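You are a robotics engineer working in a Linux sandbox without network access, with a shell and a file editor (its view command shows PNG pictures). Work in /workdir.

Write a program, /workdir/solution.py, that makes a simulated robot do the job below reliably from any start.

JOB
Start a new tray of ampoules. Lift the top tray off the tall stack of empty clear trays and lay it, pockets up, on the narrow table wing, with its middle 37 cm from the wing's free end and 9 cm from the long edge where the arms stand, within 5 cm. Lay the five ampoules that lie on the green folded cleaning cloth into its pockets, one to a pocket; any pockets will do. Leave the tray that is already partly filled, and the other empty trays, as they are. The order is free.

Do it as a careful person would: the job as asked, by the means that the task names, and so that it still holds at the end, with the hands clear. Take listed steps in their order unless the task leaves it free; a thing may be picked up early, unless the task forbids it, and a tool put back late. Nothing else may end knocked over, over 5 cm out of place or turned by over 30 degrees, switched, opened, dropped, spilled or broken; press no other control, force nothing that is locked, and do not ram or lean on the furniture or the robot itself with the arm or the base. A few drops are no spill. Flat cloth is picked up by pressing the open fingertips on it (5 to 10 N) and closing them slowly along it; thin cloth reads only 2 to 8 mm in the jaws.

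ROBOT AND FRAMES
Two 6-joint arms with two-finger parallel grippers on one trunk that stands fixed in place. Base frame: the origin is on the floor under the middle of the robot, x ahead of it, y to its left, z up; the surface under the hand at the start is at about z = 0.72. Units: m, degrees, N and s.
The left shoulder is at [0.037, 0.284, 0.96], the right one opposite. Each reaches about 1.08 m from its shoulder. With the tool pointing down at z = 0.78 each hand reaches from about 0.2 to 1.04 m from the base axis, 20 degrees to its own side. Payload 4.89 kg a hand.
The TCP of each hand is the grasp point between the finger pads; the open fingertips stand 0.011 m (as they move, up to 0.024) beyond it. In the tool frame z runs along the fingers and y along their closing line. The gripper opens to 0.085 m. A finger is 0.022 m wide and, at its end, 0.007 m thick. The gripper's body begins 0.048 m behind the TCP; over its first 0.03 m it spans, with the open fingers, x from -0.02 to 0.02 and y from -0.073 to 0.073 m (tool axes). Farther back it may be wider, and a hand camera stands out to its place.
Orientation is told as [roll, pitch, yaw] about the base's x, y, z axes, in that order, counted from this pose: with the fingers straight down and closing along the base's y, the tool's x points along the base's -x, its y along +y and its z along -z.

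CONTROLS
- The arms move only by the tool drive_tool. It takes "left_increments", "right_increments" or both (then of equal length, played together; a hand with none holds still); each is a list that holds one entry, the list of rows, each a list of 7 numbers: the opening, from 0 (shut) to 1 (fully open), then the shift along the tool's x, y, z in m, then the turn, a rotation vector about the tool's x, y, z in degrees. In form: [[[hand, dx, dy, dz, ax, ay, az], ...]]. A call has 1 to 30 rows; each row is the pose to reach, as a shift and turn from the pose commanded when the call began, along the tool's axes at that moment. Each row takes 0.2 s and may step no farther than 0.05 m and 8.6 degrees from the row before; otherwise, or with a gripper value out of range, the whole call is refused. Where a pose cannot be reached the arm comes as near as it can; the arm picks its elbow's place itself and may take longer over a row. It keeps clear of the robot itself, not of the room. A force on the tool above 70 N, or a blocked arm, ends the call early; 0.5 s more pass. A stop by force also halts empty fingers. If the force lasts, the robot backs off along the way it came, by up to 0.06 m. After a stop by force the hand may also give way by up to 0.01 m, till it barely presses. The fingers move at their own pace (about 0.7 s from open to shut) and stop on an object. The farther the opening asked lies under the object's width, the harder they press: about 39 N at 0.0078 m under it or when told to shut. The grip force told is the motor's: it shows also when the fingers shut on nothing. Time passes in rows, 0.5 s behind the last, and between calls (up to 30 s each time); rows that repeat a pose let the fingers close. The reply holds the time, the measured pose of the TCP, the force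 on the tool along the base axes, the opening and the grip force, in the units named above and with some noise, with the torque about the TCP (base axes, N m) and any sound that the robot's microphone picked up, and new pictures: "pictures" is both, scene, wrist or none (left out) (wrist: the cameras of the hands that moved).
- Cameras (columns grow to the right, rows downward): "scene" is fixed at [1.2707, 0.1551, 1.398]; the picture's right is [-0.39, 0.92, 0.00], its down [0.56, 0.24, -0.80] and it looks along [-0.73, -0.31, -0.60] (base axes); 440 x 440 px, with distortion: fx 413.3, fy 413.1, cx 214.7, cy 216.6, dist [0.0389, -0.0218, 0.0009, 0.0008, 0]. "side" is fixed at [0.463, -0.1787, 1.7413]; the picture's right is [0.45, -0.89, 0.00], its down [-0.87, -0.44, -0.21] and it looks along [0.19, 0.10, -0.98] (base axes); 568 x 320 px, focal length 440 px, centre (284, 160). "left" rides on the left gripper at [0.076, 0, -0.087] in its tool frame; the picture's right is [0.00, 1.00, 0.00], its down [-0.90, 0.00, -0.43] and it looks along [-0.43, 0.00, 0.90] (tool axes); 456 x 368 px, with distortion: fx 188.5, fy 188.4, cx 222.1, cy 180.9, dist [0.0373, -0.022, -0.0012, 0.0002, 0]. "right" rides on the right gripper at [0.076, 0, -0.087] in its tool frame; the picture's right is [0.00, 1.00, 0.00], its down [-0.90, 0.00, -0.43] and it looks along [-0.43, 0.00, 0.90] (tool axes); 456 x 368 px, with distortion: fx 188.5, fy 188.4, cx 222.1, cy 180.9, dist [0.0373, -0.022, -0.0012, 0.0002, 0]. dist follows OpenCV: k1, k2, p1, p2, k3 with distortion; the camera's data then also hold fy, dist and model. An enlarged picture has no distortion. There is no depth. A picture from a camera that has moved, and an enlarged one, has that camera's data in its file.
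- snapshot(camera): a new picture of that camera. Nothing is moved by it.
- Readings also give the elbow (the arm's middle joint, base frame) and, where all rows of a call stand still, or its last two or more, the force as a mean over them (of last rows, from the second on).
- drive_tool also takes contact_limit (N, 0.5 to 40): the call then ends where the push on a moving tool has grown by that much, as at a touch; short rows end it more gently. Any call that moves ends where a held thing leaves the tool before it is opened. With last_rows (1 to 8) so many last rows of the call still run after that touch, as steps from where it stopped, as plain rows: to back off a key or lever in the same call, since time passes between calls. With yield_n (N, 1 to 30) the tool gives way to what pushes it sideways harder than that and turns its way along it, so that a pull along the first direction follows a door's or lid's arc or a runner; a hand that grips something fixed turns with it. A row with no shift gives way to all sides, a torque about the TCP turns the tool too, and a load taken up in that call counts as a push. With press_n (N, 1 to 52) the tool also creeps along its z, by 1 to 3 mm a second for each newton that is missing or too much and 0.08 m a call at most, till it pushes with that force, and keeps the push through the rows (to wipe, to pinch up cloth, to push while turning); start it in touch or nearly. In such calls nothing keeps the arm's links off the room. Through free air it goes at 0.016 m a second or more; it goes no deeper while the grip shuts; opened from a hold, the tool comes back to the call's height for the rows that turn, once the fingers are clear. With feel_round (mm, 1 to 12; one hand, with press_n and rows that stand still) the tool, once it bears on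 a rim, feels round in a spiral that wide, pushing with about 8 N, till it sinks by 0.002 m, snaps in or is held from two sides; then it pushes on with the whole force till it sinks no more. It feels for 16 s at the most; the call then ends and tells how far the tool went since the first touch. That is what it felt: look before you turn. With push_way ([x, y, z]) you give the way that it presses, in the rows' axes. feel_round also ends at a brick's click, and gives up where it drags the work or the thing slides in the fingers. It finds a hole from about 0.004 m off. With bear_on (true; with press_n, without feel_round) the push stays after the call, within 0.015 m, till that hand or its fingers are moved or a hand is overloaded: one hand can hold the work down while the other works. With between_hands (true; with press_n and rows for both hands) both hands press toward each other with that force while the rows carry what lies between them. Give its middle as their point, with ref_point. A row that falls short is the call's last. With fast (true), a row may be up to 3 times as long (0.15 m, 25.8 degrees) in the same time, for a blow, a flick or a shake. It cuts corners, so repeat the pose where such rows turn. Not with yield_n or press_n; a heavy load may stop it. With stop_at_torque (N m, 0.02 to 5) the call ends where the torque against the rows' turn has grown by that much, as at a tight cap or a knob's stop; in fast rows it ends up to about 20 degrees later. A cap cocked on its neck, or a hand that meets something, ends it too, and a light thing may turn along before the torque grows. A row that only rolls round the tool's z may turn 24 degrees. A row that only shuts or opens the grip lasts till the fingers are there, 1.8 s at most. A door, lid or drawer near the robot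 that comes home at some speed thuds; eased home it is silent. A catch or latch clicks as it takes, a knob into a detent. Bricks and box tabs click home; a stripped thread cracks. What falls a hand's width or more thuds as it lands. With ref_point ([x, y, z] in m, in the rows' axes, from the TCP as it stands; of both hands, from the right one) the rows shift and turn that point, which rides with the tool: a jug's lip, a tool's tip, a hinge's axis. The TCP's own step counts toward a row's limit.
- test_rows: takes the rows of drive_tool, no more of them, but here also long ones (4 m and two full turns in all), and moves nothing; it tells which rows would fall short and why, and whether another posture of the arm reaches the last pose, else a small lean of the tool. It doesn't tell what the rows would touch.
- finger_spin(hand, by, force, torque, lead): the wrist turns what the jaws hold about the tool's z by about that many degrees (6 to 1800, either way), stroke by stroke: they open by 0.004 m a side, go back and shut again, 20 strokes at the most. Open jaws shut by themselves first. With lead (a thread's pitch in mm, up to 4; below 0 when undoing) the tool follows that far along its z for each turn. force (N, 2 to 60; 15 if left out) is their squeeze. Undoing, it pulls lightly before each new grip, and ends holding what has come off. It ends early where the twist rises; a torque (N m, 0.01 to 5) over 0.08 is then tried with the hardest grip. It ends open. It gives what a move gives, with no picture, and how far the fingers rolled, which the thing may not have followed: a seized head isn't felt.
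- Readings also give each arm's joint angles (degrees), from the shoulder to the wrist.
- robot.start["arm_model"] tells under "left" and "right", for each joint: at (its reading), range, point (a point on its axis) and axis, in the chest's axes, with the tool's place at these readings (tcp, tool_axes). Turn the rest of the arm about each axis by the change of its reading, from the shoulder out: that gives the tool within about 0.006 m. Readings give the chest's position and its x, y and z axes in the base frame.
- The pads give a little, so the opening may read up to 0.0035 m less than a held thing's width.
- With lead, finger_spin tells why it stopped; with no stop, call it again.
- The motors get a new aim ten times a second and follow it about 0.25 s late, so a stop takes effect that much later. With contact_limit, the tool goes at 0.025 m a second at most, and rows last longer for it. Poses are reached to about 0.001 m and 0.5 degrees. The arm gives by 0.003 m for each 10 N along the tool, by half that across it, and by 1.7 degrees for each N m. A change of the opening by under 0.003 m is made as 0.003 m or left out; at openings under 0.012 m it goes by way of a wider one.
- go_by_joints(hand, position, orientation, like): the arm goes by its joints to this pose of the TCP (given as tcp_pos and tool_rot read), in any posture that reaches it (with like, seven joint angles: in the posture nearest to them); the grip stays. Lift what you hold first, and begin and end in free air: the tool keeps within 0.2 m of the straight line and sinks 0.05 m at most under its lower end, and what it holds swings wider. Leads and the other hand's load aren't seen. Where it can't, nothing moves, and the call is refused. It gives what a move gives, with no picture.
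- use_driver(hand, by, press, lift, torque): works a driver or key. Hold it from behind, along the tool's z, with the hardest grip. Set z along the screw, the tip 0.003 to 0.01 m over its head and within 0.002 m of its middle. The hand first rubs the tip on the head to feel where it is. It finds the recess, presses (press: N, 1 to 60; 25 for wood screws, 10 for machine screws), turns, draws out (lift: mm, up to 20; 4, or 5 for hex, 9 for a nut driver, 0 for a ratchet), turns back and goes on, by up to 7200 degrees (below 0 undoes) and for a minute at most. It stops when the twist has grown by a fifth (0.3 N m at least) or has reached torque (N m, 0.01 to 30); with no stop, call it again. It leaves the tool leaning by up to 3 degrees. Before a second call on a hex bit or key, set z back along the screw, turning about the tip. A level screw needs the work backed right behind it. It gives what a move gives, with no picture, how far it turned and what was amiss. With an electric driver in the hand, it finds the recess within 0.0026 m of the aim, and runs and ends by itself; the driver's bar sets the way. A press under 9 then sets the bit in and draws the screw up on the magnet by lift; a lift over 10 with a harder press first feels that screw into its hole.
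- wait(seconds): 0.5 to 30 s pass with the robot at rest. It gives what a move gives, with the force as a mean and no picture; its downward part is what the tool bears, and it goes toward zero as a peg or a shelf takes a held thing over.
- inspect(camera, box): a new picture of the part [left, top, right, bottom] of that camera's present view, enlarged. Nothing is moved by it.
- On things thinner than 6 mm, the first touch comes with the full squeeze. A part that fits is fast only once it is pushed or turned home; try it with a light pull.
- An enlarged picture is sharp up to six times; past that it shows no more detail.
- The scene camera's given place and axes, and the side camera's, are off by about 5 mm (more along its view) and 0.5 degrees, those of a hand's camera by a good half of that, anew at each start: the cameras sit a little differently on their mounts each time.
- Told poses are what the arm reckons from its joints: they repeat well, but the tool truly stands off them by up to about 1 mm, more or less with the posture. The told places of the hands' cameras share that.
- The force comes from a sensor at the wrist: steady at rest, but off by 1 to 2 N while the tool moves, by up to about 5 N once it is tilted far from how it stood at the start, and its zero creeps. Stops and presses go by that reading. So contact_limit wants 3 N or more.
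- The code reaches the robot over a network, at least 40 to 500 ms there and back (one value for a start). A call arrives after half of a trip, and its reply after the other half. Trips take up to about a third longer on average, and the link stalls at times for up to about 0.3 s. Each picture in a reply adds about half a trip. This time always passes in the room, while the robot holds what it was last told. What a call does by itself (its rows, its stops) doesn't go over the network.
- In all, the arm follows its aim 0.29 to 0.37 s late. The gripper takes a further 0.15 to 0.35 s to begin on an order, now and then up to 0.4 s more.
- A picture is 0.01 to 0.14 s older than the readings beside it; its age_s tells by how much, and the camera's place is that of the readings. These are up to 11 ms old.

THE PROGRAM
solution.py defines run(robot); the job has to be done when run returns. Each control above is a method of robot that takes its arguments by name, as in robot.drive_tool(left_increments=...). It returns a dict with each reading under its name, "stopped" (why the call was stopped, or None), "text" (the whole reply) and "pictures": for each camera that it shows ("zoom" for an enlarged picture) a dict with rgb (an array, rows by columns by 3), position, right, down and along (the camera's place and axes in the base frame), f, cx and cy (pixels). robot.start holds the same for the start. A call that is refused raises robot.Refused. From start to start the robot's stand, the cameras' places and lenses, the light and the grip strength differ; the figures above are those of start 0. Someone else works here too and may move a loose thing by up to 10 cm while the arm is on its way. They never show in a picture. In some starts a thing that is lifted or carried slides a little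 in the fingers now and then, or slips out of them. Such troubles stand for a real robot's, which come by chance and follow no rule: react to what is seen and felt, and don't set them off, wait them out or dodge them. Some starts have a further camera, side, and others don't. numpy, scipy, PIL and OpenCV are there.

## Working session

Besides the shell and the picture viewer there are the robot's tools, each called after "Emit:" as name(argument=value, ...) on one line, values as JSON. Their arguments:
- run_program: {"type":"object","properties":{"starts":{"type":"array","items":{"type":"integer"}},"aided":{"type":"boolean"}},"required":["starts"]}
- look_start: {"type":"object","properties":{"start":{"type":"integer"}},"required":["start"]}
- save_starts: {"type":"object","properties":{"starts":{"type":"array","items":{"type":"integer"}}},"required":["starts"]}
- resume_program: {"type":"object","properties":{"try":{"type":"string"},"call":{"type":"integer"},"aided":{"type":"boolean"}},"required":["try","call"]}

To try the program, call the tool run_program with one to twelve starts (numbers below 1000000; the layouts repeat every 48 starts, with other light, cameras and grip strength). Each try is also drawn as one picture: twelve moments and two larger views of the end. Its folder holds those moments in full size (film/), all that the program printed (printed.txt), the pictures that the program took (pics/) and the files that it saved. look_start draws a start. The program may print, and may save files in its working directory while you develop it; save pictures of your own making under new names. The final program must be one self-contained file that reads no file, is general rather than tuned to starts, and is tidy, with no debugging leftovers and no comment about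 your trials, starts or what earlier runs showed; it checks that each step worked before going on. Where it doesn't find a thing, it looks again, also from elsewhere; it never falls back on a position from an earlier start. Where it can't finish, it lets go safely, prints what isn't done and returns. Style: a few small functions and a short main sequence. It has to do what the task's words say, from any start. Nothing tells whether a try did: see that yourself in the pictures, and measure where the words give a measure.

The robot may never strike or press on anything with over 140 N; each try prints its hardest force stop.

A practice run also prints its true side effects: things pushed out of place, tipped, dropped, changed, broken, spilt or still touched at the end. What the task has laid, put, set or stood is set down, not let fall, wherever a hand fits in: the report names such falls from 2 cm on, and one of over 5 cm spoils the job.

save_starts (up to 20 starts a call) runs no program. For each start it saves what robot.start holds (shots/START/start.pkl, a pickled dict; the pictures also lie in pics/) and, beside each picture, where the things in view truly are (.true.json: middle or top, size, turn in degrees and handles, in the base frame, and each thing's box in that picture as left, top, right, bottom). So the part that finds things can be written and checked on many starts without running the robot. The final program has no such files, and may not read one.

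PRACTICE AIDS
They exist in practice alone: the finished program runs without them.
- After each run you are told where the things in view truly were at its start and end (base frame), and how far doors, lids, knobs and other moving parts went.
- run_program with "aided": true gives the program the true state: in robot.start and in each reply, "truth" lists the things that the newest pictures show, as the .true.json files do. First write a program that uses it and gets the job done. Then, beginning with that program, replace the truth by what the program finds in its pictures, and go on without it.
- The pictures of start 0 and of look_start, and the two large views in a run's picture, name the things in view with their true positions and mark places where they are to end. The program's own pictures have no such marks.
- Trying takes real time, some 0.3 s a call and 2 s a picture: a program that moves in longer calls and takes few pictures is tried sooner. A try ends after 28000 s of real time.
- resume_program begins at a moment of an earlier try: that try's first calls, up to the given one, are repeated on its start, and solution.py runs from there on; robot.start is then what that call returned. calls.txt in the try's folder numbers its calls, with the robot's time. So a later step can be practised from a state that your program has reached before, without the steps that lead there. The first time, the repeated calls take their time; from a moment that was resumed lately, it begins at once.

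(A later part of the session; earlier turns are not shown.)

```bash
cd /workdir/runs/015_start0; grep -v "best_fit" log.txt | grep -v " V[0-9]*$" | cut -c1-230 | head -120
```

```text
   2.6 #1   r 9 rows open 85 -> [ 449.8 -449.5 1080. ] [0.0, 0.0, 0.0] w 85.2 gf 0.1 F [0.0, -0.5, 0.1]  
   4.5 #2   l 5 rows open 85 -> [ 619.7  150.6 1123.4] [0.0, 0.0, 0.0] w 85.2 gf 0.0 F [0.4, 0.2, -0.8]  
   4.5 #3 find_wing -> <504.0 196.0 720.0|0.0 0.0 0.0>
   8.3 #4   l 13 rows open 85 -> [ 543.9 -173.9  810.4] [0.0, 0.0, 0.0] w 85.2 gf 0.1 F [-0.5, 0.5, -0.6]  
  13.4 #6   l 19 rows open 85 -> [ 449.9  450.1 1079.9] [-0.1, 0.0, 0.0] w 85.2 gf 0.1 F [-0.3, 0.0, -0.4]  
  16.5 #7   r 11 rows open 85 -> [ 543.8 -173.5  809.7] [-0.1, 0.0, 0.0] w 85.2 gf 0.0 F [0.1, -0.2, -0.6]  
  19.6 #9   r 9 rows open 85 -> [ 729.4 -143.3 1053.4] [0.0, 0.0, 0.0] w 85.2 gf 0.1 F [-0.1, 0.0, 0.5]  
  23.5 #11   r 13 rows open 85 -> [ 744.1 -230.5  860.2] [0.0, -0.1, -88.6] w 85.2 gf 0.0 F [-0.5, -0.3, 0.2]  
  25.6 #13   r 4 rows open 85 -> [ 828.8 -228.1  859.9] [-0.1, -0.1, -88.6] w 85.2 gf 0.1 F [-0.5, -0.5, 0.1]  
  25.6 #14 measure_trays -> [<805.8 -179.9 774.2|-0.3 -3.1 1.8>]
  25.6 #14 look_at_tray -> [<805.8 -179.9 774.2|-0.3 -3.1 1.8>, [V4, V5]]
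  25.6 #14 find_stack -> [<805.8 -179.9 774.2|-0.3 -3.1 1.8>, [<672.3 -249.2 739.0|0.0 0.0 2.0>, <738.0 -354.0 739.0|0.0 0.0 -90.0>]]
  25.6 #14 move_tray [right, <805.8 -179.9 774.2|-0.3 -3.1 1.8>, <594.0 -174.0 720.0|0.0 0.0 0.0>]
  29.6 #15   r 3 rows open 72 -> [ 803.9 -179.8  813.8] [3.1, -0.3, -88.1] w 72.4 gf 0.1 F [0.1, -0.7, 0.4]  
  33.1 #16   r 13 rows open 72 -> [ 805.2 -179.7  789.4] [3.1, -0.2, -88.1] w 72.4 gf 0.0 F [-0.3, -0.5, -0.2] lim 
  34.7 #17   r 2 rows open 54 -> [ 805.2 -179.8  789.5] [3.1, -0.2, -88.1] w 60.0 gf 22.3 F [0.0, -0.3, -0.1]  
  36.1 #18   r 2 rows open 54 -> [ 804.6 -180.1  801. ] [3.1, -0.2, -88.1] w 60.0 gf 22.6 F [0.0, 0.0, -0.6]  
  37.2 #19   r 1 rows open 54 -> [ 804.5 -180.1  801.1] [3.1, -0.2, -88.1] w 60.0 gf 22.7 F [-0.1, -0.2, -0.6]  
  41.9 #20   r 19 rows open 54 -> [ 594.  -174.   801.1] [-0.1, -0.1, -90.0] w 60.0 gf 23.0 F [0.4, -0.3, -0.1]  
  43.8 #21   r 5 rows open 54 -> [ 594.1 -174.2  756.1] [-0.1, -0.1, -90.0] w 60.0 gf 22.7 F [0.2, -0.2, 0.0]  
  46.5 #22   r 9 rows open 54 -> [ 594.4 -174.2  742.7] [-0.1, -0.2, -90.0] w 60.0 gf 23.3 F [0.9, -0.6, 0.5] lim STOP stopped in row 9 (right hand): the force on the tool changed by as much as was asked; the commanded pose now li
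  47.8 #23   r 2 rows open 54 -> [ 594.3 -174.1  743.5] [-0.1, 0.0, -90.0] w 60.0 gf 22.9 F [0.9, -0.7, -0.5]  
  49.5 #24   r 2 rows open 70 -> [ 594.3 -174.   743.5] [-0.1, -0.1, -90.0] w 70.0 gf 0.1 F [0.8, -0.4, -0.5]  
  51.2 #25   r 4 rows open 70 -> [ 594.1 -174.2  768. ] [-0.1, -0.1, -90.0] w 70.0 gf 0.1 F [-0.2, 0.0, 0.2]  
  51.2 #25 move_tray -> <594.3 -174.1 740.0|-0.0 0.1 -0.0>
  52.9 #26   r 4 rows open 85 -> [ 539.3 -222.7  824.8] [0.2, 0.1, -90.0] w 85.2 gf 0.1 F [0.6, 0.6, -0.3]  
  55.0 #28   r 4 rows open 85 -> [ 624.2 -222.8  824.9] [0.1, 0.1, -90.0] w 85.2 gf 0.0 F [-0.9, 0.0, -0.1]  
  55.0 #29 measure_trays -> [<594.4 -174.3 726.7|-0.4 0.4 -0.2>]
  55.0 #29 look_at_tray -> [<594.4 -174.3 726.7|-0.4 0.4 -0.2>, [V6, V7]]
  55.0 #29 necks_ahead -> True
  55.0 #29 find_tray -> <594.4 -174.3 726.7|-0.4 0.4 -0.2>
  60.5 #30   r 13 rows open 85 -> [ 449.1 -450.4 1078. ] [0.5, -0.2, -0.1] w 85.2 gf 0.0 F [0.3, 0.1, -0.4]  
  65.1 #31   l 18 rows open 85 -> [ 722.9 -126.4 1047.8] [-0.1, -0.2, 0.0] w 85.2 gf 0.0 F [-0.2, 0.4, -0.7]   SOUND left hand out of reach, approached as far as the arm can: row 17 (row 17: joint 3 at its end (1 is at the shoulde
  65.1 #32 find_cloth -> <632.2 56.4 740.0|0.0 0.0 72.4>
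  68.2 #33   l 9 rows open 85 -> [ 662.8 -154.3  784.5] [-0.1, -0.2, 0.0] w 85.2 gf 0.0 F [0.1, 0.3, 0.1]  
  70.6 #35   l 5 rows open 85 -> [ 602.4 -194.2  784.8] [0.0, -0.2, 0.0] w 85.2 gf 0.0 F [-0.5, 0.2, -0.4]  
  70.6 #36 measure_ampoules -> [<672.6 -202.3 727.3|-0.1 -2.8 3.1>, <675.1 -241.2 727.2|-0.1 -4.0 3.7>, <672.0 -189.4 727.0|-0.1 -2.5 2.9>, <675.8 -254.4 726.8|-0.1 -2.6 3.6>, <672.2 -235.7 727.8|-0.1 -3.2 -15.5>, <673.2 -215.2 72
  70.6 #36 look_into_tray -> [<594.4 -173.8 726.3|-0.2 0.3 0.1>, []]
  75.3 #37   l 9 rows open 85 -> [665.7  57.1 897.9] [-0.1, -0.2, 0.0] w 85.2 gf 0.1 F [0.2, 0.1, -0.7]  
  78.1 #39   l 5 rows open 85 -> [707.7   2.7 797.7] [0.0, -0.2, 0.0] w 85.2 gf 0.1 F [0.5, 0.5, -0.7]  
  80.3 #41   l 5 rows open 85 -> [647.8 -37.7 798.5] [-0.1, -0.2, 0.0] w 85.2 gf 0.2 F [0.6, 0.3, -1.0]  
  80.3 #42 measure_ampoules -> [<636.6 -5.3 745.6|0.0 -0.1 -0.0>]
  80.3 #42 find_ampoule -> <636.6 -5.3 745.6|0.0 -0.1 -0.0>
  80.3 #42 move_ampoule [left, <636.6 -5.3 745.6|0.0 -0.1 -0.0>, <594.4 -173.8 726.3|-0.2 0.3 0.1>, -58.50]
  82.9 #43   l 4 rows open 23 -> [627.   -4.5 788.7] [-0.1, -0.2, 0.0] w 23.6 gf 0.0 F [0.0, 0.1, 0.0]  
  86.0 #44   l 11 rows open 23 -> [627.1  -4.8 767.2] [0.0, -0.2, -0.1] w 23.6 gf 0.0 F [0.0, 0.3, -0.4] lim 
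  88.3 #45   l 2 rows open 4 -> [627.   -4.8 767.1] [-0.1, -0.2, -0.1] w 10.4 gf 24.9 F [0.1, 0.4, 0.1]  
  89.6 #46   l 2 rows open 4 -> [626.6  -4.6 778.1] [0.0, -0.2, -0.1] w 10.4 gf 25.2 F [0.1, -0.1, -0.9]  
  94.7 #47   l 21 rows open 4 -> [ 585.  -230.9  778.4] [-0.5, 0.0, 0.0] w 10.4 gf 24.9 F [-0.1, 0.1, -0.6]  
  94.7 #47 pose_in_hand [left, <9.5 -0.4 -21.6|0.1 0.1 0.1>]
  94.7 #48 pose_in_hand -> <10.4 -0.0 -21.6|0.1 -0.4 0.1>
  96.8 #50   l 2 rows open 4 -> [ 584.3 -231.3  778.5] [-0.1, 0.2, 0.0] w 10.4 gf 24.5 F [0.2, 0.4, -0.3]  
  98.3 #51   l 3 rows open 4 -> [ 584.4 -231.9  760. ] [-0.1, 0.2, 0.0] w 10.4 gf 24.8 F [0.6, -0.1, -0.3]  
 100.0 #52   l 4 rows open 4 -> [ 584.4 -232.   752.5] [-0.1, 0.3, 0.0] w 10.4 gf 24.6 F [-0.2, 0.1, -0.2] lim 
 101.7 #53   l 2 rows open 16 -> [ 584.4 -232.1  752.6] [-0.1, 0.2, 0.0] w 16.0 gf 0.1 F [-0.1, 0.2, 0.0]  
 103.2 #54   l 3 rows open 16 -> [ 584.5 -232.1  768.2] [-0.1, 0.2, 0.0] w 16.0 gf 0.1 F [0.2, 0.1, -0.9]  
 103.2 #54 move_ampoule -> None
 105.2 #55   l 6 rows open 85 -> [ 662.5 -153.1  784.4] [-0.1, 0.1, -0.1] w 85.2 gf 0.1 F [-0.1, 0.5, 0.0]  
 107.5 #57   l 5 rows open 85 -> [ 602.7 -193.2  784.4] [-0.1, 0.0, -0.1] w 85.2 gf 0.0 F [0.1, 0.4, -0.2]  
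 107.5 #58 measure_ampoules -> [<594.2 -231.9 727.3|-0.0 9.2 -0.2>, <672.4 -202.2 727.5|-0.1 -2.8 3.1>, <674.9 -241.2 727.1|-0.1 -2.9 3.4>, <671.9 -189.3 727.4|-0.1 -3.0 2.9>, <675.5 -254.3 727.1|-0.1 -1.9 3.5>, <673.8 -228.1 727.
 107.5 #58 look_into_tray -> [<594.3 -173.7 726.5|-0.1 0.1 0.1>, [<594.2 -231.9 727.3|-0.0 9.2 -0.2>]]
 107.5 #58 move_ampoule [left, <594.2 -231.9 727.3|-0.0 9.2 -0.2>, <594.3 -173.7 726.5|-0.1 0.1 0.1>, -58.50]
 111.0 #59   l 5 rows open 23 -> [ 584.2 -231.6  772.5] [-0.1, 0.1, -0.1] w 22.8 gf 0.1 F [0.0, 0.1, 0.1]  
 114.1 #60   l 11 rows open 23 -> [ 584.3 -231.8  750. ] [-0.1, 0.1, -0.1] w 22.8 gf 0.0 F [0.4, -0.1, 0.1] lim 
 115.8 #61   l 2 rows open 4 -> [ 584.4 -231.9  751.4] [-0.1, 0.1, -0.1] w 9.2 gf 29.5 F [0.3, -0.4, 2.2]  
 117.5 #62   l 4 rows open 4 -> [ 584.4 -231.9  778.4] [-0.1, 0.1, -0.1] w 9.2 gf 29.4 F [0.3, 0.0, -0.7]  
 119.2 #63   l 4 rows open 4 -> [ 581.5 -232.1  778.7] [-0.1, -9.1, -0.1] w 9.2 gf 29.7 F [0.5, 0.2, -0.6]  
 119.2 #63 pose_in_hand [left, <9.9 0.1 -24.1|0.1 9.1 -0.0>]
 119.2 #64 pose_in_hand -> <8.9 0.2 -24.3|0.1 -0.9 0.1>
 121.8 #66   l 4 rows open 4 -> [ 586.7 -231.4  778.5] [-0.2, 1.1, -0.1] w 9.2 gf 29.2 F [-0.3, 0.3, -0.8]  
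 123.2 #67   l 3 rows open 4 -> [ 586.6 -231.6  763. ] [-0.2, 1.1, -0.1] w 9.2 gf 29.2 F [0.4, 0.2, -0.6]  
 125.0 #68   l 4 rows open 4 -> [ 585.8 -232.1  755.8] [-0.2, 1.0, -0.1] w 9.2 gf 29.3 F [-0.3, 0.4, -0.6] lim 
 126.7 #69   l 2 rows open 16 -> [ 586.6 -231.6  755.8] [-0.2, 1.0, -0.1] w 15.6 gf 0.1 F [-0.2, 0.1, -0.3]  
 128.2 #70   l 3 rows open 16 -> [ 586.9 -231.5  770.6] [-0.2, 1.0, -0.1] w 15.6 gf 0.0 F [0.3, 0.1, -0.4]  
 128.2 #70 move_ampoule -> None
 130.2 #71   l 6 rows open 85 -> [ 662.4 -153.   784.5] [0.1, 0.0, -0.1] w 85.2 gf 0.1 F [0.2, 0.2, -0.1]  
 132.5 #73   l 5 rows open 85 -> [ 602.4 -193.2  785. ] [0.1, 0.0, -0.2] w 85.2 gf 0.1 F [0.4, 0.3, -0.5]  
 132.5 #74 measure_ampoules -> [<595.7 -232.6 726.1|0.0 -1.0 -0.1>, <672.5 -202.3 727.3|-0.1 -3.0 3.0>, <672.0 -189.4 726.9|-0.1 -2.5 2.8>, <674.9 -241.3 726.9|-0.1 -3.1 3.4>, <675.6 -254.5 726.8|-0.1 -1.8 3.5>, <673.9 -228.2 727.
 132.5 #74 look_into_tray -> [<594.0 -173.9 726.5|-0.1 0.0 0.0>, [<595.7 -232.6 726.1|0.0 -1.0 -0.1>]]
 136.9 #75   l 9 rows open 85 -> [665.1  56.9 898.2] [0.0, 0.0, -0.1] w 85.2 gf 0.0 F [-0.5, -0.3, -0.7]  
 139.7 #77   l 5 rows open 85 -> [705.8  59.7 797.5] [0.1, 0.0, -0.1] w 85.2 gf 0.0 F [0.3, 0.0, -0.4]  
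 142.0 #79   l 5 rows open 85 -> [645.3  19.4 798.2] [0.1, -0.1, -0.2] w 85.2 gf 0.0 F [0.8, 0.4, -0.3]  
 142.0 #80 measure_ampoules -> [<636.8 84.9 745.5|-0.0 -0.5 0.2>, <636.8 40.0 745.6|0.0 -0.5 -0.2>]
 142.0 #80 find_ampoule -> <636.8 40.0 745.6|0.0 -0.5 -0.2>
 142.0 #80 move_ampoule [left, <636.8 40.0 745.6|0.0 -0.5 -0.2>, <594.0 -173.9 726.5|-0.1 0.0 0.0>, -32.50]
 144.6 #81   l 4 rows open 23 -> [627.   40.6 788.9] [0.1, -0.1, -0.1] w 22.8 gf 0.1 F [0.0, 0.2, 0.4]  
 147.7 #82   l 11 rows open 23 -> [626.9  40.4 766.6] [0.1, -0.1, -0.1] w 22.8 gf 0.1 F [0.0, 0.0, 0.3] lim 
 149.6 #83   l 2 rows open 4 -> [626.9  40.5 766.6] [0.1, -0.1, -0.1] w 10.4 gf 25.3 F [0.1, 0.2, 0.3]  
 150.9 #84   l 2 rows open 4 -> [626.6  40.9 778.1] [0.1, -0.1, -0.1] w 10.4 gf 25.6 F [0.6, -0.2, -0.5]  
 156.2 #85   l 22 rows open 4 -> [ 585.  -205.4  778.2] [0.0, 0.3, -0.1] w 10.4 gf 25.8 F [0.7, 0.2, -0.4]  
 156.2 #85 pose_in_hand [left, <9.9 -0.5 -21.0|-0.1 -0.4 -0.1>]
 156.2 #86 pose_in_hand -> <9.7 -0.1 -21.0|-0.1 -0.6 0.2>
 158.3 #88   l 2 rows open 4 -> [ 585.  -205.3  778.2] [0.0, 0.3, -0.1] w 10.4 gf 25.2 F [0.5, 0.2, -0.3]  
 159.8 #89   l 3 rows open 4 -> [ 584.9 -205.5  760. ] [0.0, 0.3, -0.1] w 10.4 gf 25.3 F [-0.8, 0.0, -0.3]  
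 161.5 #90   l 4 rows open 4 -> [ 585.3 -205.8  752.4] [0.0, 0.3, -0.1] w 10.4 gf 24.6 F [0.5, -0.1, -0.2] lim 
 163.2 #91   l 2 rows open 16 -> [ 585.3 -205.8  752.4] [0.0, 0.3, -0.1] w 16.0 gf 0.1 F [0.5, 0.0, -0.2]  
 164.7 #92   l 3 rows open 16 -> [ 585.1 -205.4  767.1] [0.0, 0.3, -0.1] w 16.0 gf 0.1 F [-0.2, -0.1, -0.5]  
 164.7 #92 move_ampoule -> None
 166.8 #93   l 6 rows open 85 -> [ 662.5 -153.1  784.6] [-0.1, 0.2, -0.1] w 85.2 gf 0.1 F [0.1, 0.0, -0.3]  
 169.1 #95   l 5 rows open 85 -> [ 601.9 -193.4  784.3] [-0.1, 0.2, -0.1] w 85.2 gf 0.0 F [-0.2, -0.5, -0.1]  
 169.1 #96 measure_ampoules -> [<595.1 -206.4 726.6|-0.0 -2.4 0.0>, <595.9 -232.3 726.3|0.0 -1.1 -0.0>, <672.6 -202.2 727.6|-0.1 -3.8 3.2>, <674.8 -241.1 727.2|-0.1 -2.9 3.3>, <671.8 -189.2 727.5|-0.1 -2.8 2.8>, <675.6 -254.2 727.
 169.1 #96 look_into_tray -> [<594.2 -173.9 726.4|-0.0 -0.1 0.0>, [<595.1 -206.4 726.6|-0.0 -2.4 0.0>, <595.9 -232.3 726.3|0.0 -1.1 -0.0>]]
 173.6 #97   l 9 rows open 85 -> [665.4  56.6 897.8] [-0.2, 0.2, -0.1] w 85.2 gf 0.1 F [-0.4, -0.2, -1.0]  
 176.5 #99   l 6 rows open 85 -> [767.   80.1 797.8] [-0.1, 0.2, -0.1] w 85.2 gf 0.1 F [0.3, -0.3, -0.2]  
 178.8 #101   l 5 rows open 85 -> [707.5  40.  798.1] [0.0, 0.1, -0.1] w 85.2 gf 0.1 F [0.1, 0.2, -0.2]  
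 178.8 #102 measure_ampoules -> [<696.5 59.8 745.2|0.0 -0.1 -0.4>]
 178.8 #102 find_ampoule -> <696.5 59.8 745.2|0.0 -0.1 -0.4>
 178.8 #102 move_ampoule [left, <696.5 59.8 745.2|0.0 -0.1 -0.4>, <594.2 -173.9 726.4|-0.0 -0.1 0.0>, -6.50]
 181.3 #103   l 4 rows open 23 -> [686.8  60.1 789. ] [-0.1, -0.1, -0.2] w 22.8 gf 0.1 F [-0.4, 0.4, -0.3]  
 184.4 #104   l 11 rows open 23 -> [687.1  59.9 766.8] [-0.1, -0.1, -0.2] w 22.8 gf 0.1 F [0.4, 0.1, -0.2] lim 
 186.1 #105   l 2 rows open 4 -> [687.1  59.9 766.8] [-0.1, -0.1, -0.2] w 10.4 gf 24.9 F [0.4, 0.1, -0.1]  
 187.4 #106   l 2 rows open 4 -> [686.9  60.2 778.6] [-0.1, 0.0, -0.2] w 10.4 gf 25.2 F [0.0, 0.5, -1.1]  
 192.9 #107   l 23 rows open 4 -> [ 585.1 -179.8  777.9] [0.0, -0.1, 0.3] w 10.4 gf 25.5 F [-0.1, 0.6, -0.7]  
 192.9 #107 pose_in_hand [left, <9.4 0.0 -21.6|0.1 0.0 -0.2>]
 192.9 #108 pose_in_hand -> <9.8 -0.1 -21.6|0.1 -0.6 0.1>
 195.2 #110   l 2 rows open 4 -> [ 585.3 -179.7  778. ] [-0.3, 0.4, -0.2] w 10.4 gf 24.9 F [0.3, 0.7, -0.5]  
 196.6 #111   l 3 rows open 4 -> [ 585.1 -179.7  759.7] [-0.2, 0.4, -0.2] w 10.4 gf 25.2 F [0.3, 0.1, -0.3]  
 198.3 #112   l 4 rows open 4 -> [ 585.1 -179.8  752.9] [-0.2, 0.4, -0.2] w 10.4 gf 25.0 F [0.1, 0.5, -0.2] lim 
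 200.0 #113   l 2 rows open 16 -> [ 585.1 -179.7  752.9] [-0.2, 0.4, -0.2] w 16.4 gf 0.2 F [0.2, 0.8, -0.2]  
 201.5 #114   l 3 rows open 16 -> [ 585.2 -179.7  768.4] [-0.3, 0.4, -0.2] w 16.4 gf 0.0 F [0.7, -0.1, -0.5]  
```

View /workdir/runs/015_start0/film.png

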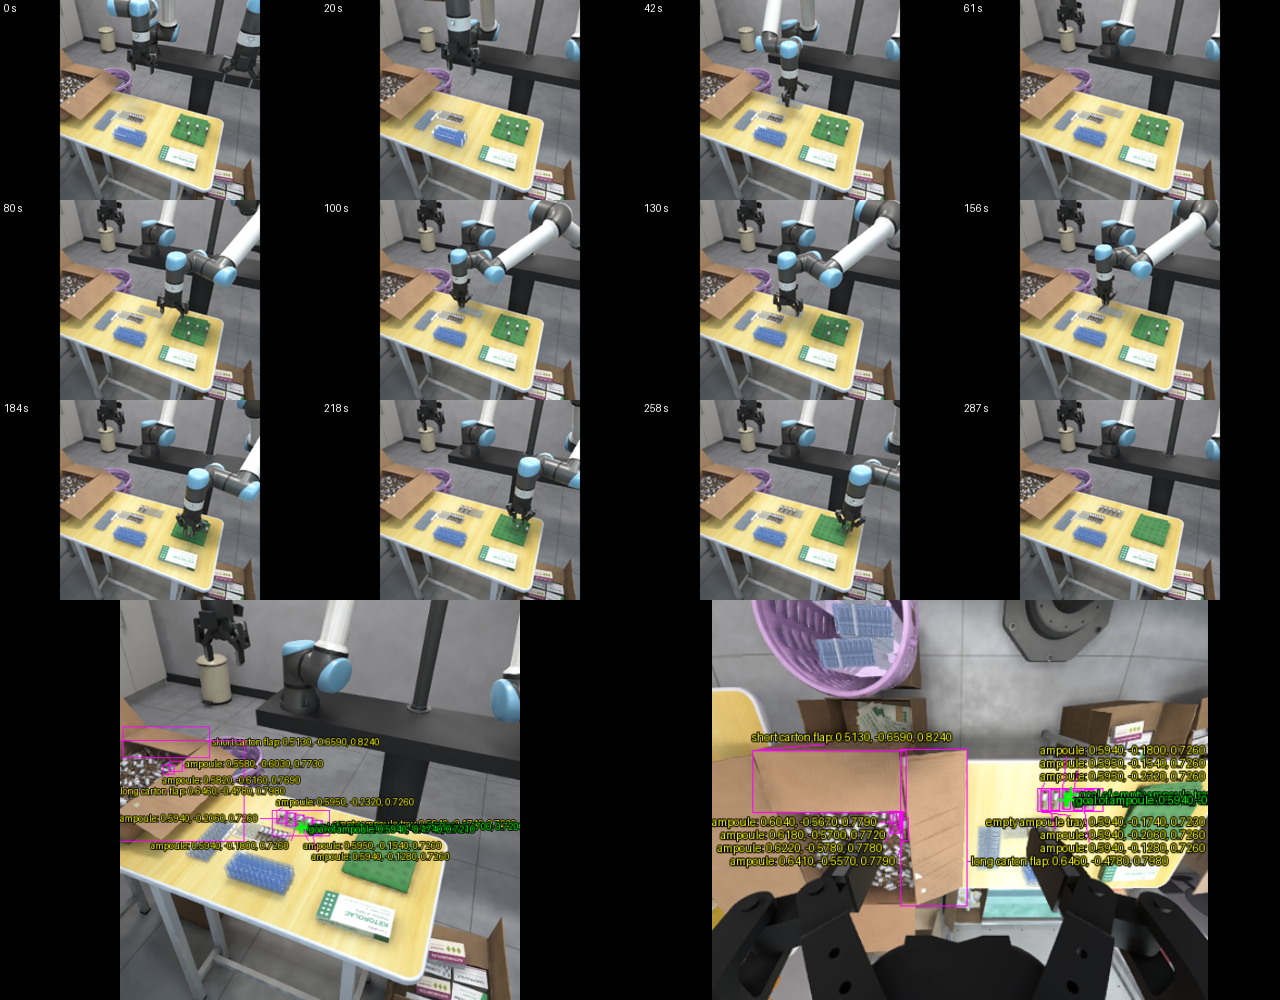

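```bash
cd /workdir; cat -n dev/sol.py | sed -n 1,340p
```

```text
     1	"""Lay the top tray of the tall stack on the table wing and fill it with the five ampoules from the cloth.
     2	
     3	Lengths are in mm and angles in degrees. A tray's frame sits in the middle of its rim, with x along the
     4	pockets towards their neck ends. An ampoule's frame sits in its middle, with x towards its tip.
     5	"""
     6	from collections import namedtuple
     7	
     8	import cv2
     9	import numpy as np
    10	from scipy.ndimage import gaussian_filter1d
    11	from scipy.spatial.transform import Rotation
    12	from scipy.stats import siegelslopes
    13	
    14	TABLE = 720
    15	FROM_FREE_END, FROM_LONG_EDGE = 370, 90
    16	AMPOULES = 5
    17	TRAY_WIDTH, TRAY_LENGTH, TRAY_HEIGHT = 59.2, 141.2, 7
    18	POCKETS = np.arange(-58.5, 59, 13)
    19	LABEL = -12
    20	RIM = 8
    21	CLEAR = TABLE + 85
    22	YELLOW, RED, LIGHT, WOOD = np.eye(4, dtype=np.float32)
    23	AMBER = RED + YELLOW / 2
    24	
    25	
    26	class Unfinished(Exception):
    27	    """The job cannot go on."""
    28	
    29	
    30	# ---------------------------------------------------------------- geometry
    31	
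    32	def turn(x=0.0, y=0.0, z=0.0):
    33	    return Rotation.from_rotvec([x, y, z], degrees=True).as_matrix()
    34	
    35	
    36	class Pose(namedtuple("Pose", "pos R")):
    37	    def __matmul__(self, other):
    38	        return Pose(self.place(other.pos), self.R @ other.R)
    39	
    40	    def place(self, points):
    41	        return self.pos + np.asarray(points, float) @ self.R.T
    42	
    43	    def local(self, points):
    44	        return (points - self.pos) @ self.R
    45	
    46	    def inverse(self):
    47	        return Pose(-self.pos @ self.R, self.R.T)
    48	
    49	    def shifted(self, x=0.0, y=0.0, z=0.0):
    50	        return Pose(self.place([x, y, z]), self.R)
    51	
    52	    def turned(self, x=0.0, y=0.0, z=0.0):
    53	        return Pose(self.pos, self.R @ turn(x, y, z))
    54	
    55	    def at_height(self, z):
    56	        return Pose(np.array([*self.pos[:2], z]), self.R)
    57	
    58	    def levelled(self):
    59	        return level(self.pos, np.degrees(np.arctan2(self.R[1, 0], self.R[0, 0])))
    60	
    61	    def apart(self, other):
    62	        return np.linalg.norm((self.pos - other.pos)[:2])
    63	
    64	
    65	def level(pos, yaw=0.0):
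    66	    return Pose(np.array(pos, float), turn(z=yaw))
    67	
    68	
    69	# ---------------------------------------------------------------- pictures
    70	
    71	class View:
    72	    """An undistorted picture as yellowness, redness and lightness, with its camera's pose."""
    73	
    74	    def __init__(self, picture, camera):
    75	        rgb = cv2.GaussianBlur(picture["rgb"].astype(np.float32), (0, 0), 0.7)
    76	        r, g, b = np.log(rgb + 10).transpose(2, 0, 1)
    77	        yellow = (r + g) / 2 - b
    78	        wood = 0.4 * np.tanh((yellow - np.percentile(yellow, 75)) / 0.4)
    79	        self.tones = np.dstack([yellow, r - g, (rgb.mean(2) + 1) / 128, wood]).astype(np.float32)
    80	        self.camera, self.f, self.centre = camera, picture["f"], np.array([picture["cx"], picture["cy"]])
    81	
    82	    def project(self, points):
    83	        p = self.camera.local(points)
    84	        return self.centre + self.f * p[..., :2] / np.maximum(p[..., 2:], 1)
    85	
    86	    def sample(self, pixels):
    87	        pixels = pixels.astype(np.float32)
    88	        return cv2.remap(self.tones, pixels[..., 0], pixels[..., 1], cv2.INTER_LINEAR,
    89	                         borderMode=cv2.BORDER_REPLICATE)
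    90	
    91	    def plan(self, pose, xs, ys):
    92	        """The tones on a grid in the pose's x-y plane."""
    93	        return self.sample(self.project(pose.place(np.stack(np.broadcast_arrays(xs[:, None], ys, 0), -1))))
    94	
    95	
    96	def match_edges(view, pose, outline, reach):
    97	    """Points on the outline, and for each the picture's nearest edge, its normal and its weight."""
    98	    points, ways, tones = [], [], []
    99	    for a, b, tone in outline(pose.local(view.camera.pos)):
   100	        way = np.subtract(b, a)
   101	        n = max(2, int(np.linalg.norm(way) / 2))
   102	        points += [a + way * (i + 0.5) / n for i in range(n)]
   103	        ways += [way / np.linalg.norm(way)] * n
   104	        tones += [tone] * n
   105	    pixels = view.project(pose.place(points))
   106	    along = view.project(pose.place(np.add(points, ways))) - pixels
   107	    along /= np.linalg.norm(along, axis=1, keepdims=True)
   108	    across = along[:, ::-1] * [1, -1]
   109	    scale = view.f / np.linalg.norm(view.camera.pos - pose.pos)
   110	    steps = np.arange(-reach * scale - 2, reach * scale + 2, 0.25)
   111	    strips = pixels[:, None] + steps[:, None] * across[:, None]
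   112	    profiles = np.mean([view.sample(strips + k * along[:, None]) for k in (-1.5, 0, 1.5)], 0)
   113	    slopes = 4 * gaussian_filter1d(np.einsum("nsc,nc->ns", profiles, tones), 4, order=1)
   114	    best = np.argmax(slopes * np.exp(-0.5 * (steps / (reach * scale)) ** 2), 1)
   115	    weights = np.clip(slopes[np.arange(len(best)), best] / 0.03, 0, 1)
   116	    return np.array(points), pixels + steps[best, None] * across, across / scale, weights
   117	
   118	
   119	def fit(views, outline, guess, slack, reach):
   120	    """The pose near the guess that lays the outline on the pictures' edges, and the share that agrees."""
   121	    def pose(x):
   122	        return guess.shifted(*x[:3]).turned(*x[3:])
   123	
   124	    def misses(x):
   125	        return np.concatenate([((view.project(pose(x).place(points)) - pixels) * across).sum(1)
   126	                               for view, (points, pixels, across, _) in zip(views, edges)])
   127	
   128	    x, stiffness = np.zeros(6), (0.5 / np.array(slack)) ** 2
   129	    for reach in [*np.geomspace(reach, 1, 5), 1]:
   130	        edges = [match_edges(view, pose(x), outline, reach) for view in views]
   131	        weights = np.concatenate([found[3] for found in edges])
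   132	        for _ in range(3):
   133	            miss = misses(x)
   134	            slope = np.array([(misses(x + step) - miss) / 0.01 for step in np.eye(6) * 0.01])
   135	            pull = slope * weights / (1 + (miss / (0.3 * reach)) ** 2)
   136	            x = x - np.linalg.solve(pull @ slope.T + np.diag(stiffness), pull @ miss + stiffness * x)
   137	    return pose(x), np.mean(weights * (np.abs(misses(x)) < 0.5))
   138	
   139	
   140	def best_fit(views, outline, guesses, slack, reach):
   141	    return max((fit(views, outline, guess, slack, reach) for guess in guesses), key=lambda found: found[1])
   142	
   143	
   144	def search(views, rate, middle, half, step, heights, yaws, least):
   145	    """Level poses round the middle that the rating likes in all views, the best first."""
   146	    span, hits = np.arange(-half, half + step, step), []
   147	    for frame in (level([*middle[:2], z], yaw) for z in heights for yaw in yaws):
   148	        score = np.mean([rate(view.plan(frame, span, span), step) for view in views], 0)
   149	        for i, j in np.argwhere((score > least) & (score == cv2.dilate(score, np.ones((7, 7))))):
   150	            hits.append((score[i, j], frame.shifted(span[i], span[j])))
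   151	    kept = []
   152	    for _, pose in sorted(hits, key=lambda hit: -hit[0]):
   153	        if all(pose.apart(other) > 6 * step for other in kept):
   154	            kept.append(pose)
   155	    return kept
   156	
   157	
   158	def patch(plan, step, x, y, length, width):
   159	    """For each cell of a plan, the mean over the rectangle that lies at (x, y) from it."""
   160	    mean = cv2.blur(plan, (int(width / step) | 1, int(length / step) | 1))
   161	    return np.roll(mean, (-round(x / step), -round(y / step)), (0, 1))
   162	
   163	
   164	# ---------------------------------------------------------------- what things look like
   165	# An outline lists edges (start, end, tone) as seen from the eye; the tone rises to the edge's left.
   166	
   167	def finger_outline(eye):
   168	    edges = [((-9.6, 49.5, -10.4), (-9.6, 43.6, -10.4)), ((-7, 42.6, -10.7), (6, 42.6, -10.7)),
   169	             ((10.5, 42.6, -5.7), (10.5, 42.6, 5.3))]
   170	    mirror = np.array([1, -1, 1])
   171	    return [edge for a, b in edges for edge in ((b, a, LIGHT), (mirror * a, mirror * b, LIGHT))]
   172	
   173	
   174	def tray_outline(eye):
   175	    corners = np.array([(1, 1, 0), (1, -1, 0), (-1, -1, 0), (-1, 1, 0), (1, 1, 0)]) * [TRAY_WIDTH, TRAY_LENGTH, 0] / 2
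   176	    return [(a, b, YELLOW) for a, b in zip(corners, corners[1:])]
   177	
   178	
   179	def stack_outline(eye):
   180	    """Only those edges of a tray that hide the trays under it."""
   181	    return [(a, b, WOOD) for a, b, _ in tray_outline(eye)
   182	            if ((a + b) / 2 - eye) @ (a + b) / np.linalg.norm(a + b) > 0.2 * eye[2]]
   183	
   184	
   185	def ampoule_outline(eye):
   186	    def at(x, radius, angle):
   187	        angle = np.arctan2(eye[1], eye[2]) + np.radians(angle)
   188	        return np.array([x, radius * np.sin(angle), radius * np.cos(angle)])
   189	
   190	    edges = [(at(24.7, 1, 90), at(24.7, 1, -90), -AMBER)]
   191	    for angle in (-50, -25, 0, 25):
   192	        edges += [(at(-21.2, 5.5, angle), at(-21.2, 5.5, angle + 25), YELLOW),
   193	                  (at(-2.7, 5.5, angle + 25), at(-2.7, 5.5, angle), YELLOW)]
   194	    for a, b in (((-24, 5.2), (-22, 5.2)), ((8, 3.3), (13, 2.6)), ((13, 2.6), (22, 2.3))):
   195	        edges += [(at(*a, 90), at(*b, 90), -AMBER), (at(*b, -90), at(*a, -90), -AMBER)]
   196	    return edges
   197	
   198	
   199	def rate_tray(plan, step):
   200	    """Clear plastic takes yellow out of what lies under it, on all four sides of a rectangle."""
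   201	    dx, dy = (np.clip((np.roll(plan @ WOOD, -1, k) - np.roll(plan @ WOOD, 1, k)) / 0.15, -1, 1) for k in (0, 1))
   202	    sides = [sign * side for sign in (1, -1)
   203	             for side in (patch(dx, step, sign * TRAY_WIDTH / 2, 0, 0, TRAY_LENGTH),
   204	                          patch(dy, step, 0, sign * TRAY_LENGTH / 2, TRAY_WIDTH, 0))]
   205	    return (np.mean(sides, 0) + np.min(sides, 0)) / 2
   206	
   207	
   208	def rate_label(plan, step):
   209	    """A white label between an amber foot and shoulder, with a thin amber neck beyond."""
   210	    def darker(a, b):
   211	        return 1 - (a @ LIGHT) / (b @ LIGHT)
   212	
   213	    def stands_out(a, b):
   214	        return np.maximum((a - b) @ RED, darker(a, b))
   215	
   216	    label, foot, behind, shoulder, neck, left, right = (patch(plan, step, *box) for box in (
   217	        (0, 0, 14, 7), (-12, 0, 3, 7), (-19, 0, 3, 7), (12, 0, 3, 7), (26, 0, 12, 4), (26, 7, 12, 3), (26, -7, 12, 3)))
   218	    return np.min([(foot - label) @ YELLOW, (shoulder - label) @ YELLOW, (neck - label) @ YELLOW,
   219	                   darker(foot, label), 3 * darker(shoulder, label), stands_out(foot, behind),
   220	                   2 * stands_out(neck, left), 2 * stands_out(neck, right), 0.5 - np.abs(label @ RED)], 0)
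   221	
   222	
   223	def spot_ampoules(views, middle, half, heights):
   224	    labels = search(views, rate_label, middle, half, 1.5, heights, range(-180, 180, 10), 0.17)
   225	    return [label.shifted(-LABEL) for label in labels]
   226	
   227	
   228	def spot_trays(views, middle, half, heights):
   229	    return search(views, rate_tray, middle, half, 2, heights, range(-90, 90, 4), 0.45)
   230	
   231	
   232	def measure_ampoules(views, middle, half):
   233	    found = []
   234	    for spot in spot_ampoules(views, middle, half, TABLE + np.arange(6, 36, 4)):
   235	        guesses = [spot.shifted(z=-3), spot.shifted(2 * LABEL, z=-3).turned(z=180)]
   236	        pose, agreement = best_fit(views, ampoule_outline, guesses, [5, 5, 10, 0.1, 10, 10], 3)
   237	        if agreement > 0.6 and all(pose.apart(other) > 5 for other in found):
   238	            found.append(pose)
   239	    return found
   240	
   241	
   242	def measure_trays(views, middle, half, outline):
   243	    found = []
   244	    for spot in spot_trays(views, middle, half, TABLE + np.arange(7, 80, 7))[:5]:
   245	        guesses = [spot.shifted(z=z) for z in (0, 6, 12)]
   246	        pose, agreement = best_fit(views, outline, guesses, [10, 10, 10, 10, 10, 10], 8)
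   247	        if agreement > 0.75:
   248	            found.append(pose)
   249	    return found
   250	
   251	
   252	def necks_ahead(views, tray):
   253	    """Whether the band without pocket walls, where the ampoules' necks begin, lies on the tray's +x side."""
   254	    def ripple(side):
   255	        band = np.mean([view.plan(tray, side * np.arange(3.0, 9), np.arange(-62, 62, 0.5)) for view in views], (0, 1))
   256	        return np.median(np.abs(gaussian_filter1d(band @ YELLOW, 2, order=1)))
   257	
   258	    return ripple(1) < ripple(-1)
   259	
   260	
   261	def largest_patch(mask):
   262	    mask = cv2.morphologyEx(mask.astype(np.uint8), cv2.MORPH_OPEN, np.ones((3, 3)))
   263	    _, labels, stats, _ = cv2.connectedComponentsWithStats(mask)
   264	    return labels == 1 + np.argmax(np.append(stats[1:, cv2.CC_STAT_AREA], 0))
   265	
   266	
   267	def wing_corner(view):
   268	    """Where the near long edge meets the free end, x across the wing; None if that is not in view."""
   269	    xs, ys = np.arange(200.0, 1200, 4), np.arange(-600.0, 700, 4)
   270	    yellow, red, light, _ = view.plan(level([0, 0, TABLE]), xs, ys).transpose(2, 0, 1)
   271	    wood = yellow * light >= np.percentile(yellow * light, 92)
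   272	    top = largest_patch((yellow > np.median(yellow[wood]) / 2.5) & (light > np.median(light[wood]) / 2)
   273	                        & (np.abs(red - np.median(red[wood])) < 0.13))
   274	    rows, columns = top.sum(1) > 40, top.sum(0) > 25
   275	    if not rows.any() or not columns.any():
   276	        return None
   277	    near, end = xs[top.argmax(0)][columns], np.median(ys[-1 - top[:, ::-1].argmax(1)][rows])
   278	    slope, offset = siegelslopes(near, ys[columns])
   279	    corner = level([offset + slope * end, end, TABLE], -np.degrees(np.arctan(slope)))
   280	    straight = np.median(np.abs(near - offset - slope * ys[columns])) < 4
   281	    in_view = np.abs(view.project(corner.pos) / view.centre - 1).max() < 0.9
   282	    return corner.shifted(-RIM, RIM) if straight and in_view else None
   283	
   284	
   285	def patch_pose(view, wing, choose, height):
   286	    """The middle of the largest patch on the wing that choose picks, with y along the patch's length."""
   287	    xs, ys = np.arange(10.0, 400, 3), np.arange(-650.0, -10, 3)
   288	    frame = wing.at_height(TABLE + height)
   289	    cells = np.argwhere(largest_patch(choose(cv2.blur(view.plan(frame, xs, ys), (5, 5)))))
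   290	    if len(cells) < 200:
   291	        return None
   292	    middle, spread = cells.mean(0), np.cov(cells.T)
   293	    yaw = -np.degrees(np.arctan2(2 * spread[0, 1], spread[1, 1] - spread[0, 0])) / 2
   294	    return frame.shifted(xs[0] + 3 * middle[0], ys[0] + 3 * middle[1]).turned(z=yaw)
   295	
   296	
   297	def bluest(plan):
   298	    return plan @ YELLOW < (plan @ YELLOW).min() + 0.25
   299	
   300	
   301	def green(plan):
   302	    return plan @ RED < -0.35
   303	
   304	
   305	# ---------------------------------------------------------------- the hands
   306	
   307	class Hand:
   308	    """One arm. Its pose has z pointing up the fingers, y along their closing line and the camera at -x."""
   309	
   310	    def __init__(self, robot, side):
   311	        self.robot, self.side, self.opening, self.other = robot, side, 85, None
   312	        self.home = level([450, 450 if side == "left" else -450, 1080])
   313	        self.read(robot.start)
   314	        self.aim = self.pose
   315	        self.mount = self.told_mount = self.pose.inverse() @ told_camera(robot.start["pictures"][side])
   316	
   317	    def read(self, reply):
   318	        R = Rotation.from_euler("xyz", reply[self.side + "_tool_rot"], degrees=True).as_matrix()
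   319	        self.pose = Pose(1000 * np.array(reply[self.side + "_tcp_pos"]), R)
   320	        self.width = 1000 * reply[self.side + "_width"]
   321	
   322	    def move(self, *poses, opening=None, step=40, rest=1, **options):
   323	        """Go through the poses in straight lines; returns why the arm was stopped, or None."""
   324	        self.opening = self.opening if opening is None else opening
   325	        path = [self.aim]
   326	        for pose in poses:
   327	            path += steps_between(path[-1], pose, step)
   328	        path = path[1:] + [path[-1]] * rest
   329	        for first in range(0, len(path), 30):
   330	            part = path[first:first + 30]
   331	            rows = [[self.opening / 85, *as_row(self.aim.inverse() @ pose)] for pose in part]
   332	            reply = self.robot.drive_tool(**{self.side + "_increments": [rows]}, **options)
   333	            self.read(reply)
   334	            error = part[-1].inverse() @ self.pose
   335	            arrived = np.linalg.norm(error.pos) < 2 and Rotation.from_matrix(error.R).magnitude() < 0.02
   336	            self.aim = part[-1] if arrived and not reply["stopped"] else self.pose
   337	            if reply["stopped"]:
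   338	                return reply["stopped"]
   339	        return None
   340	
```

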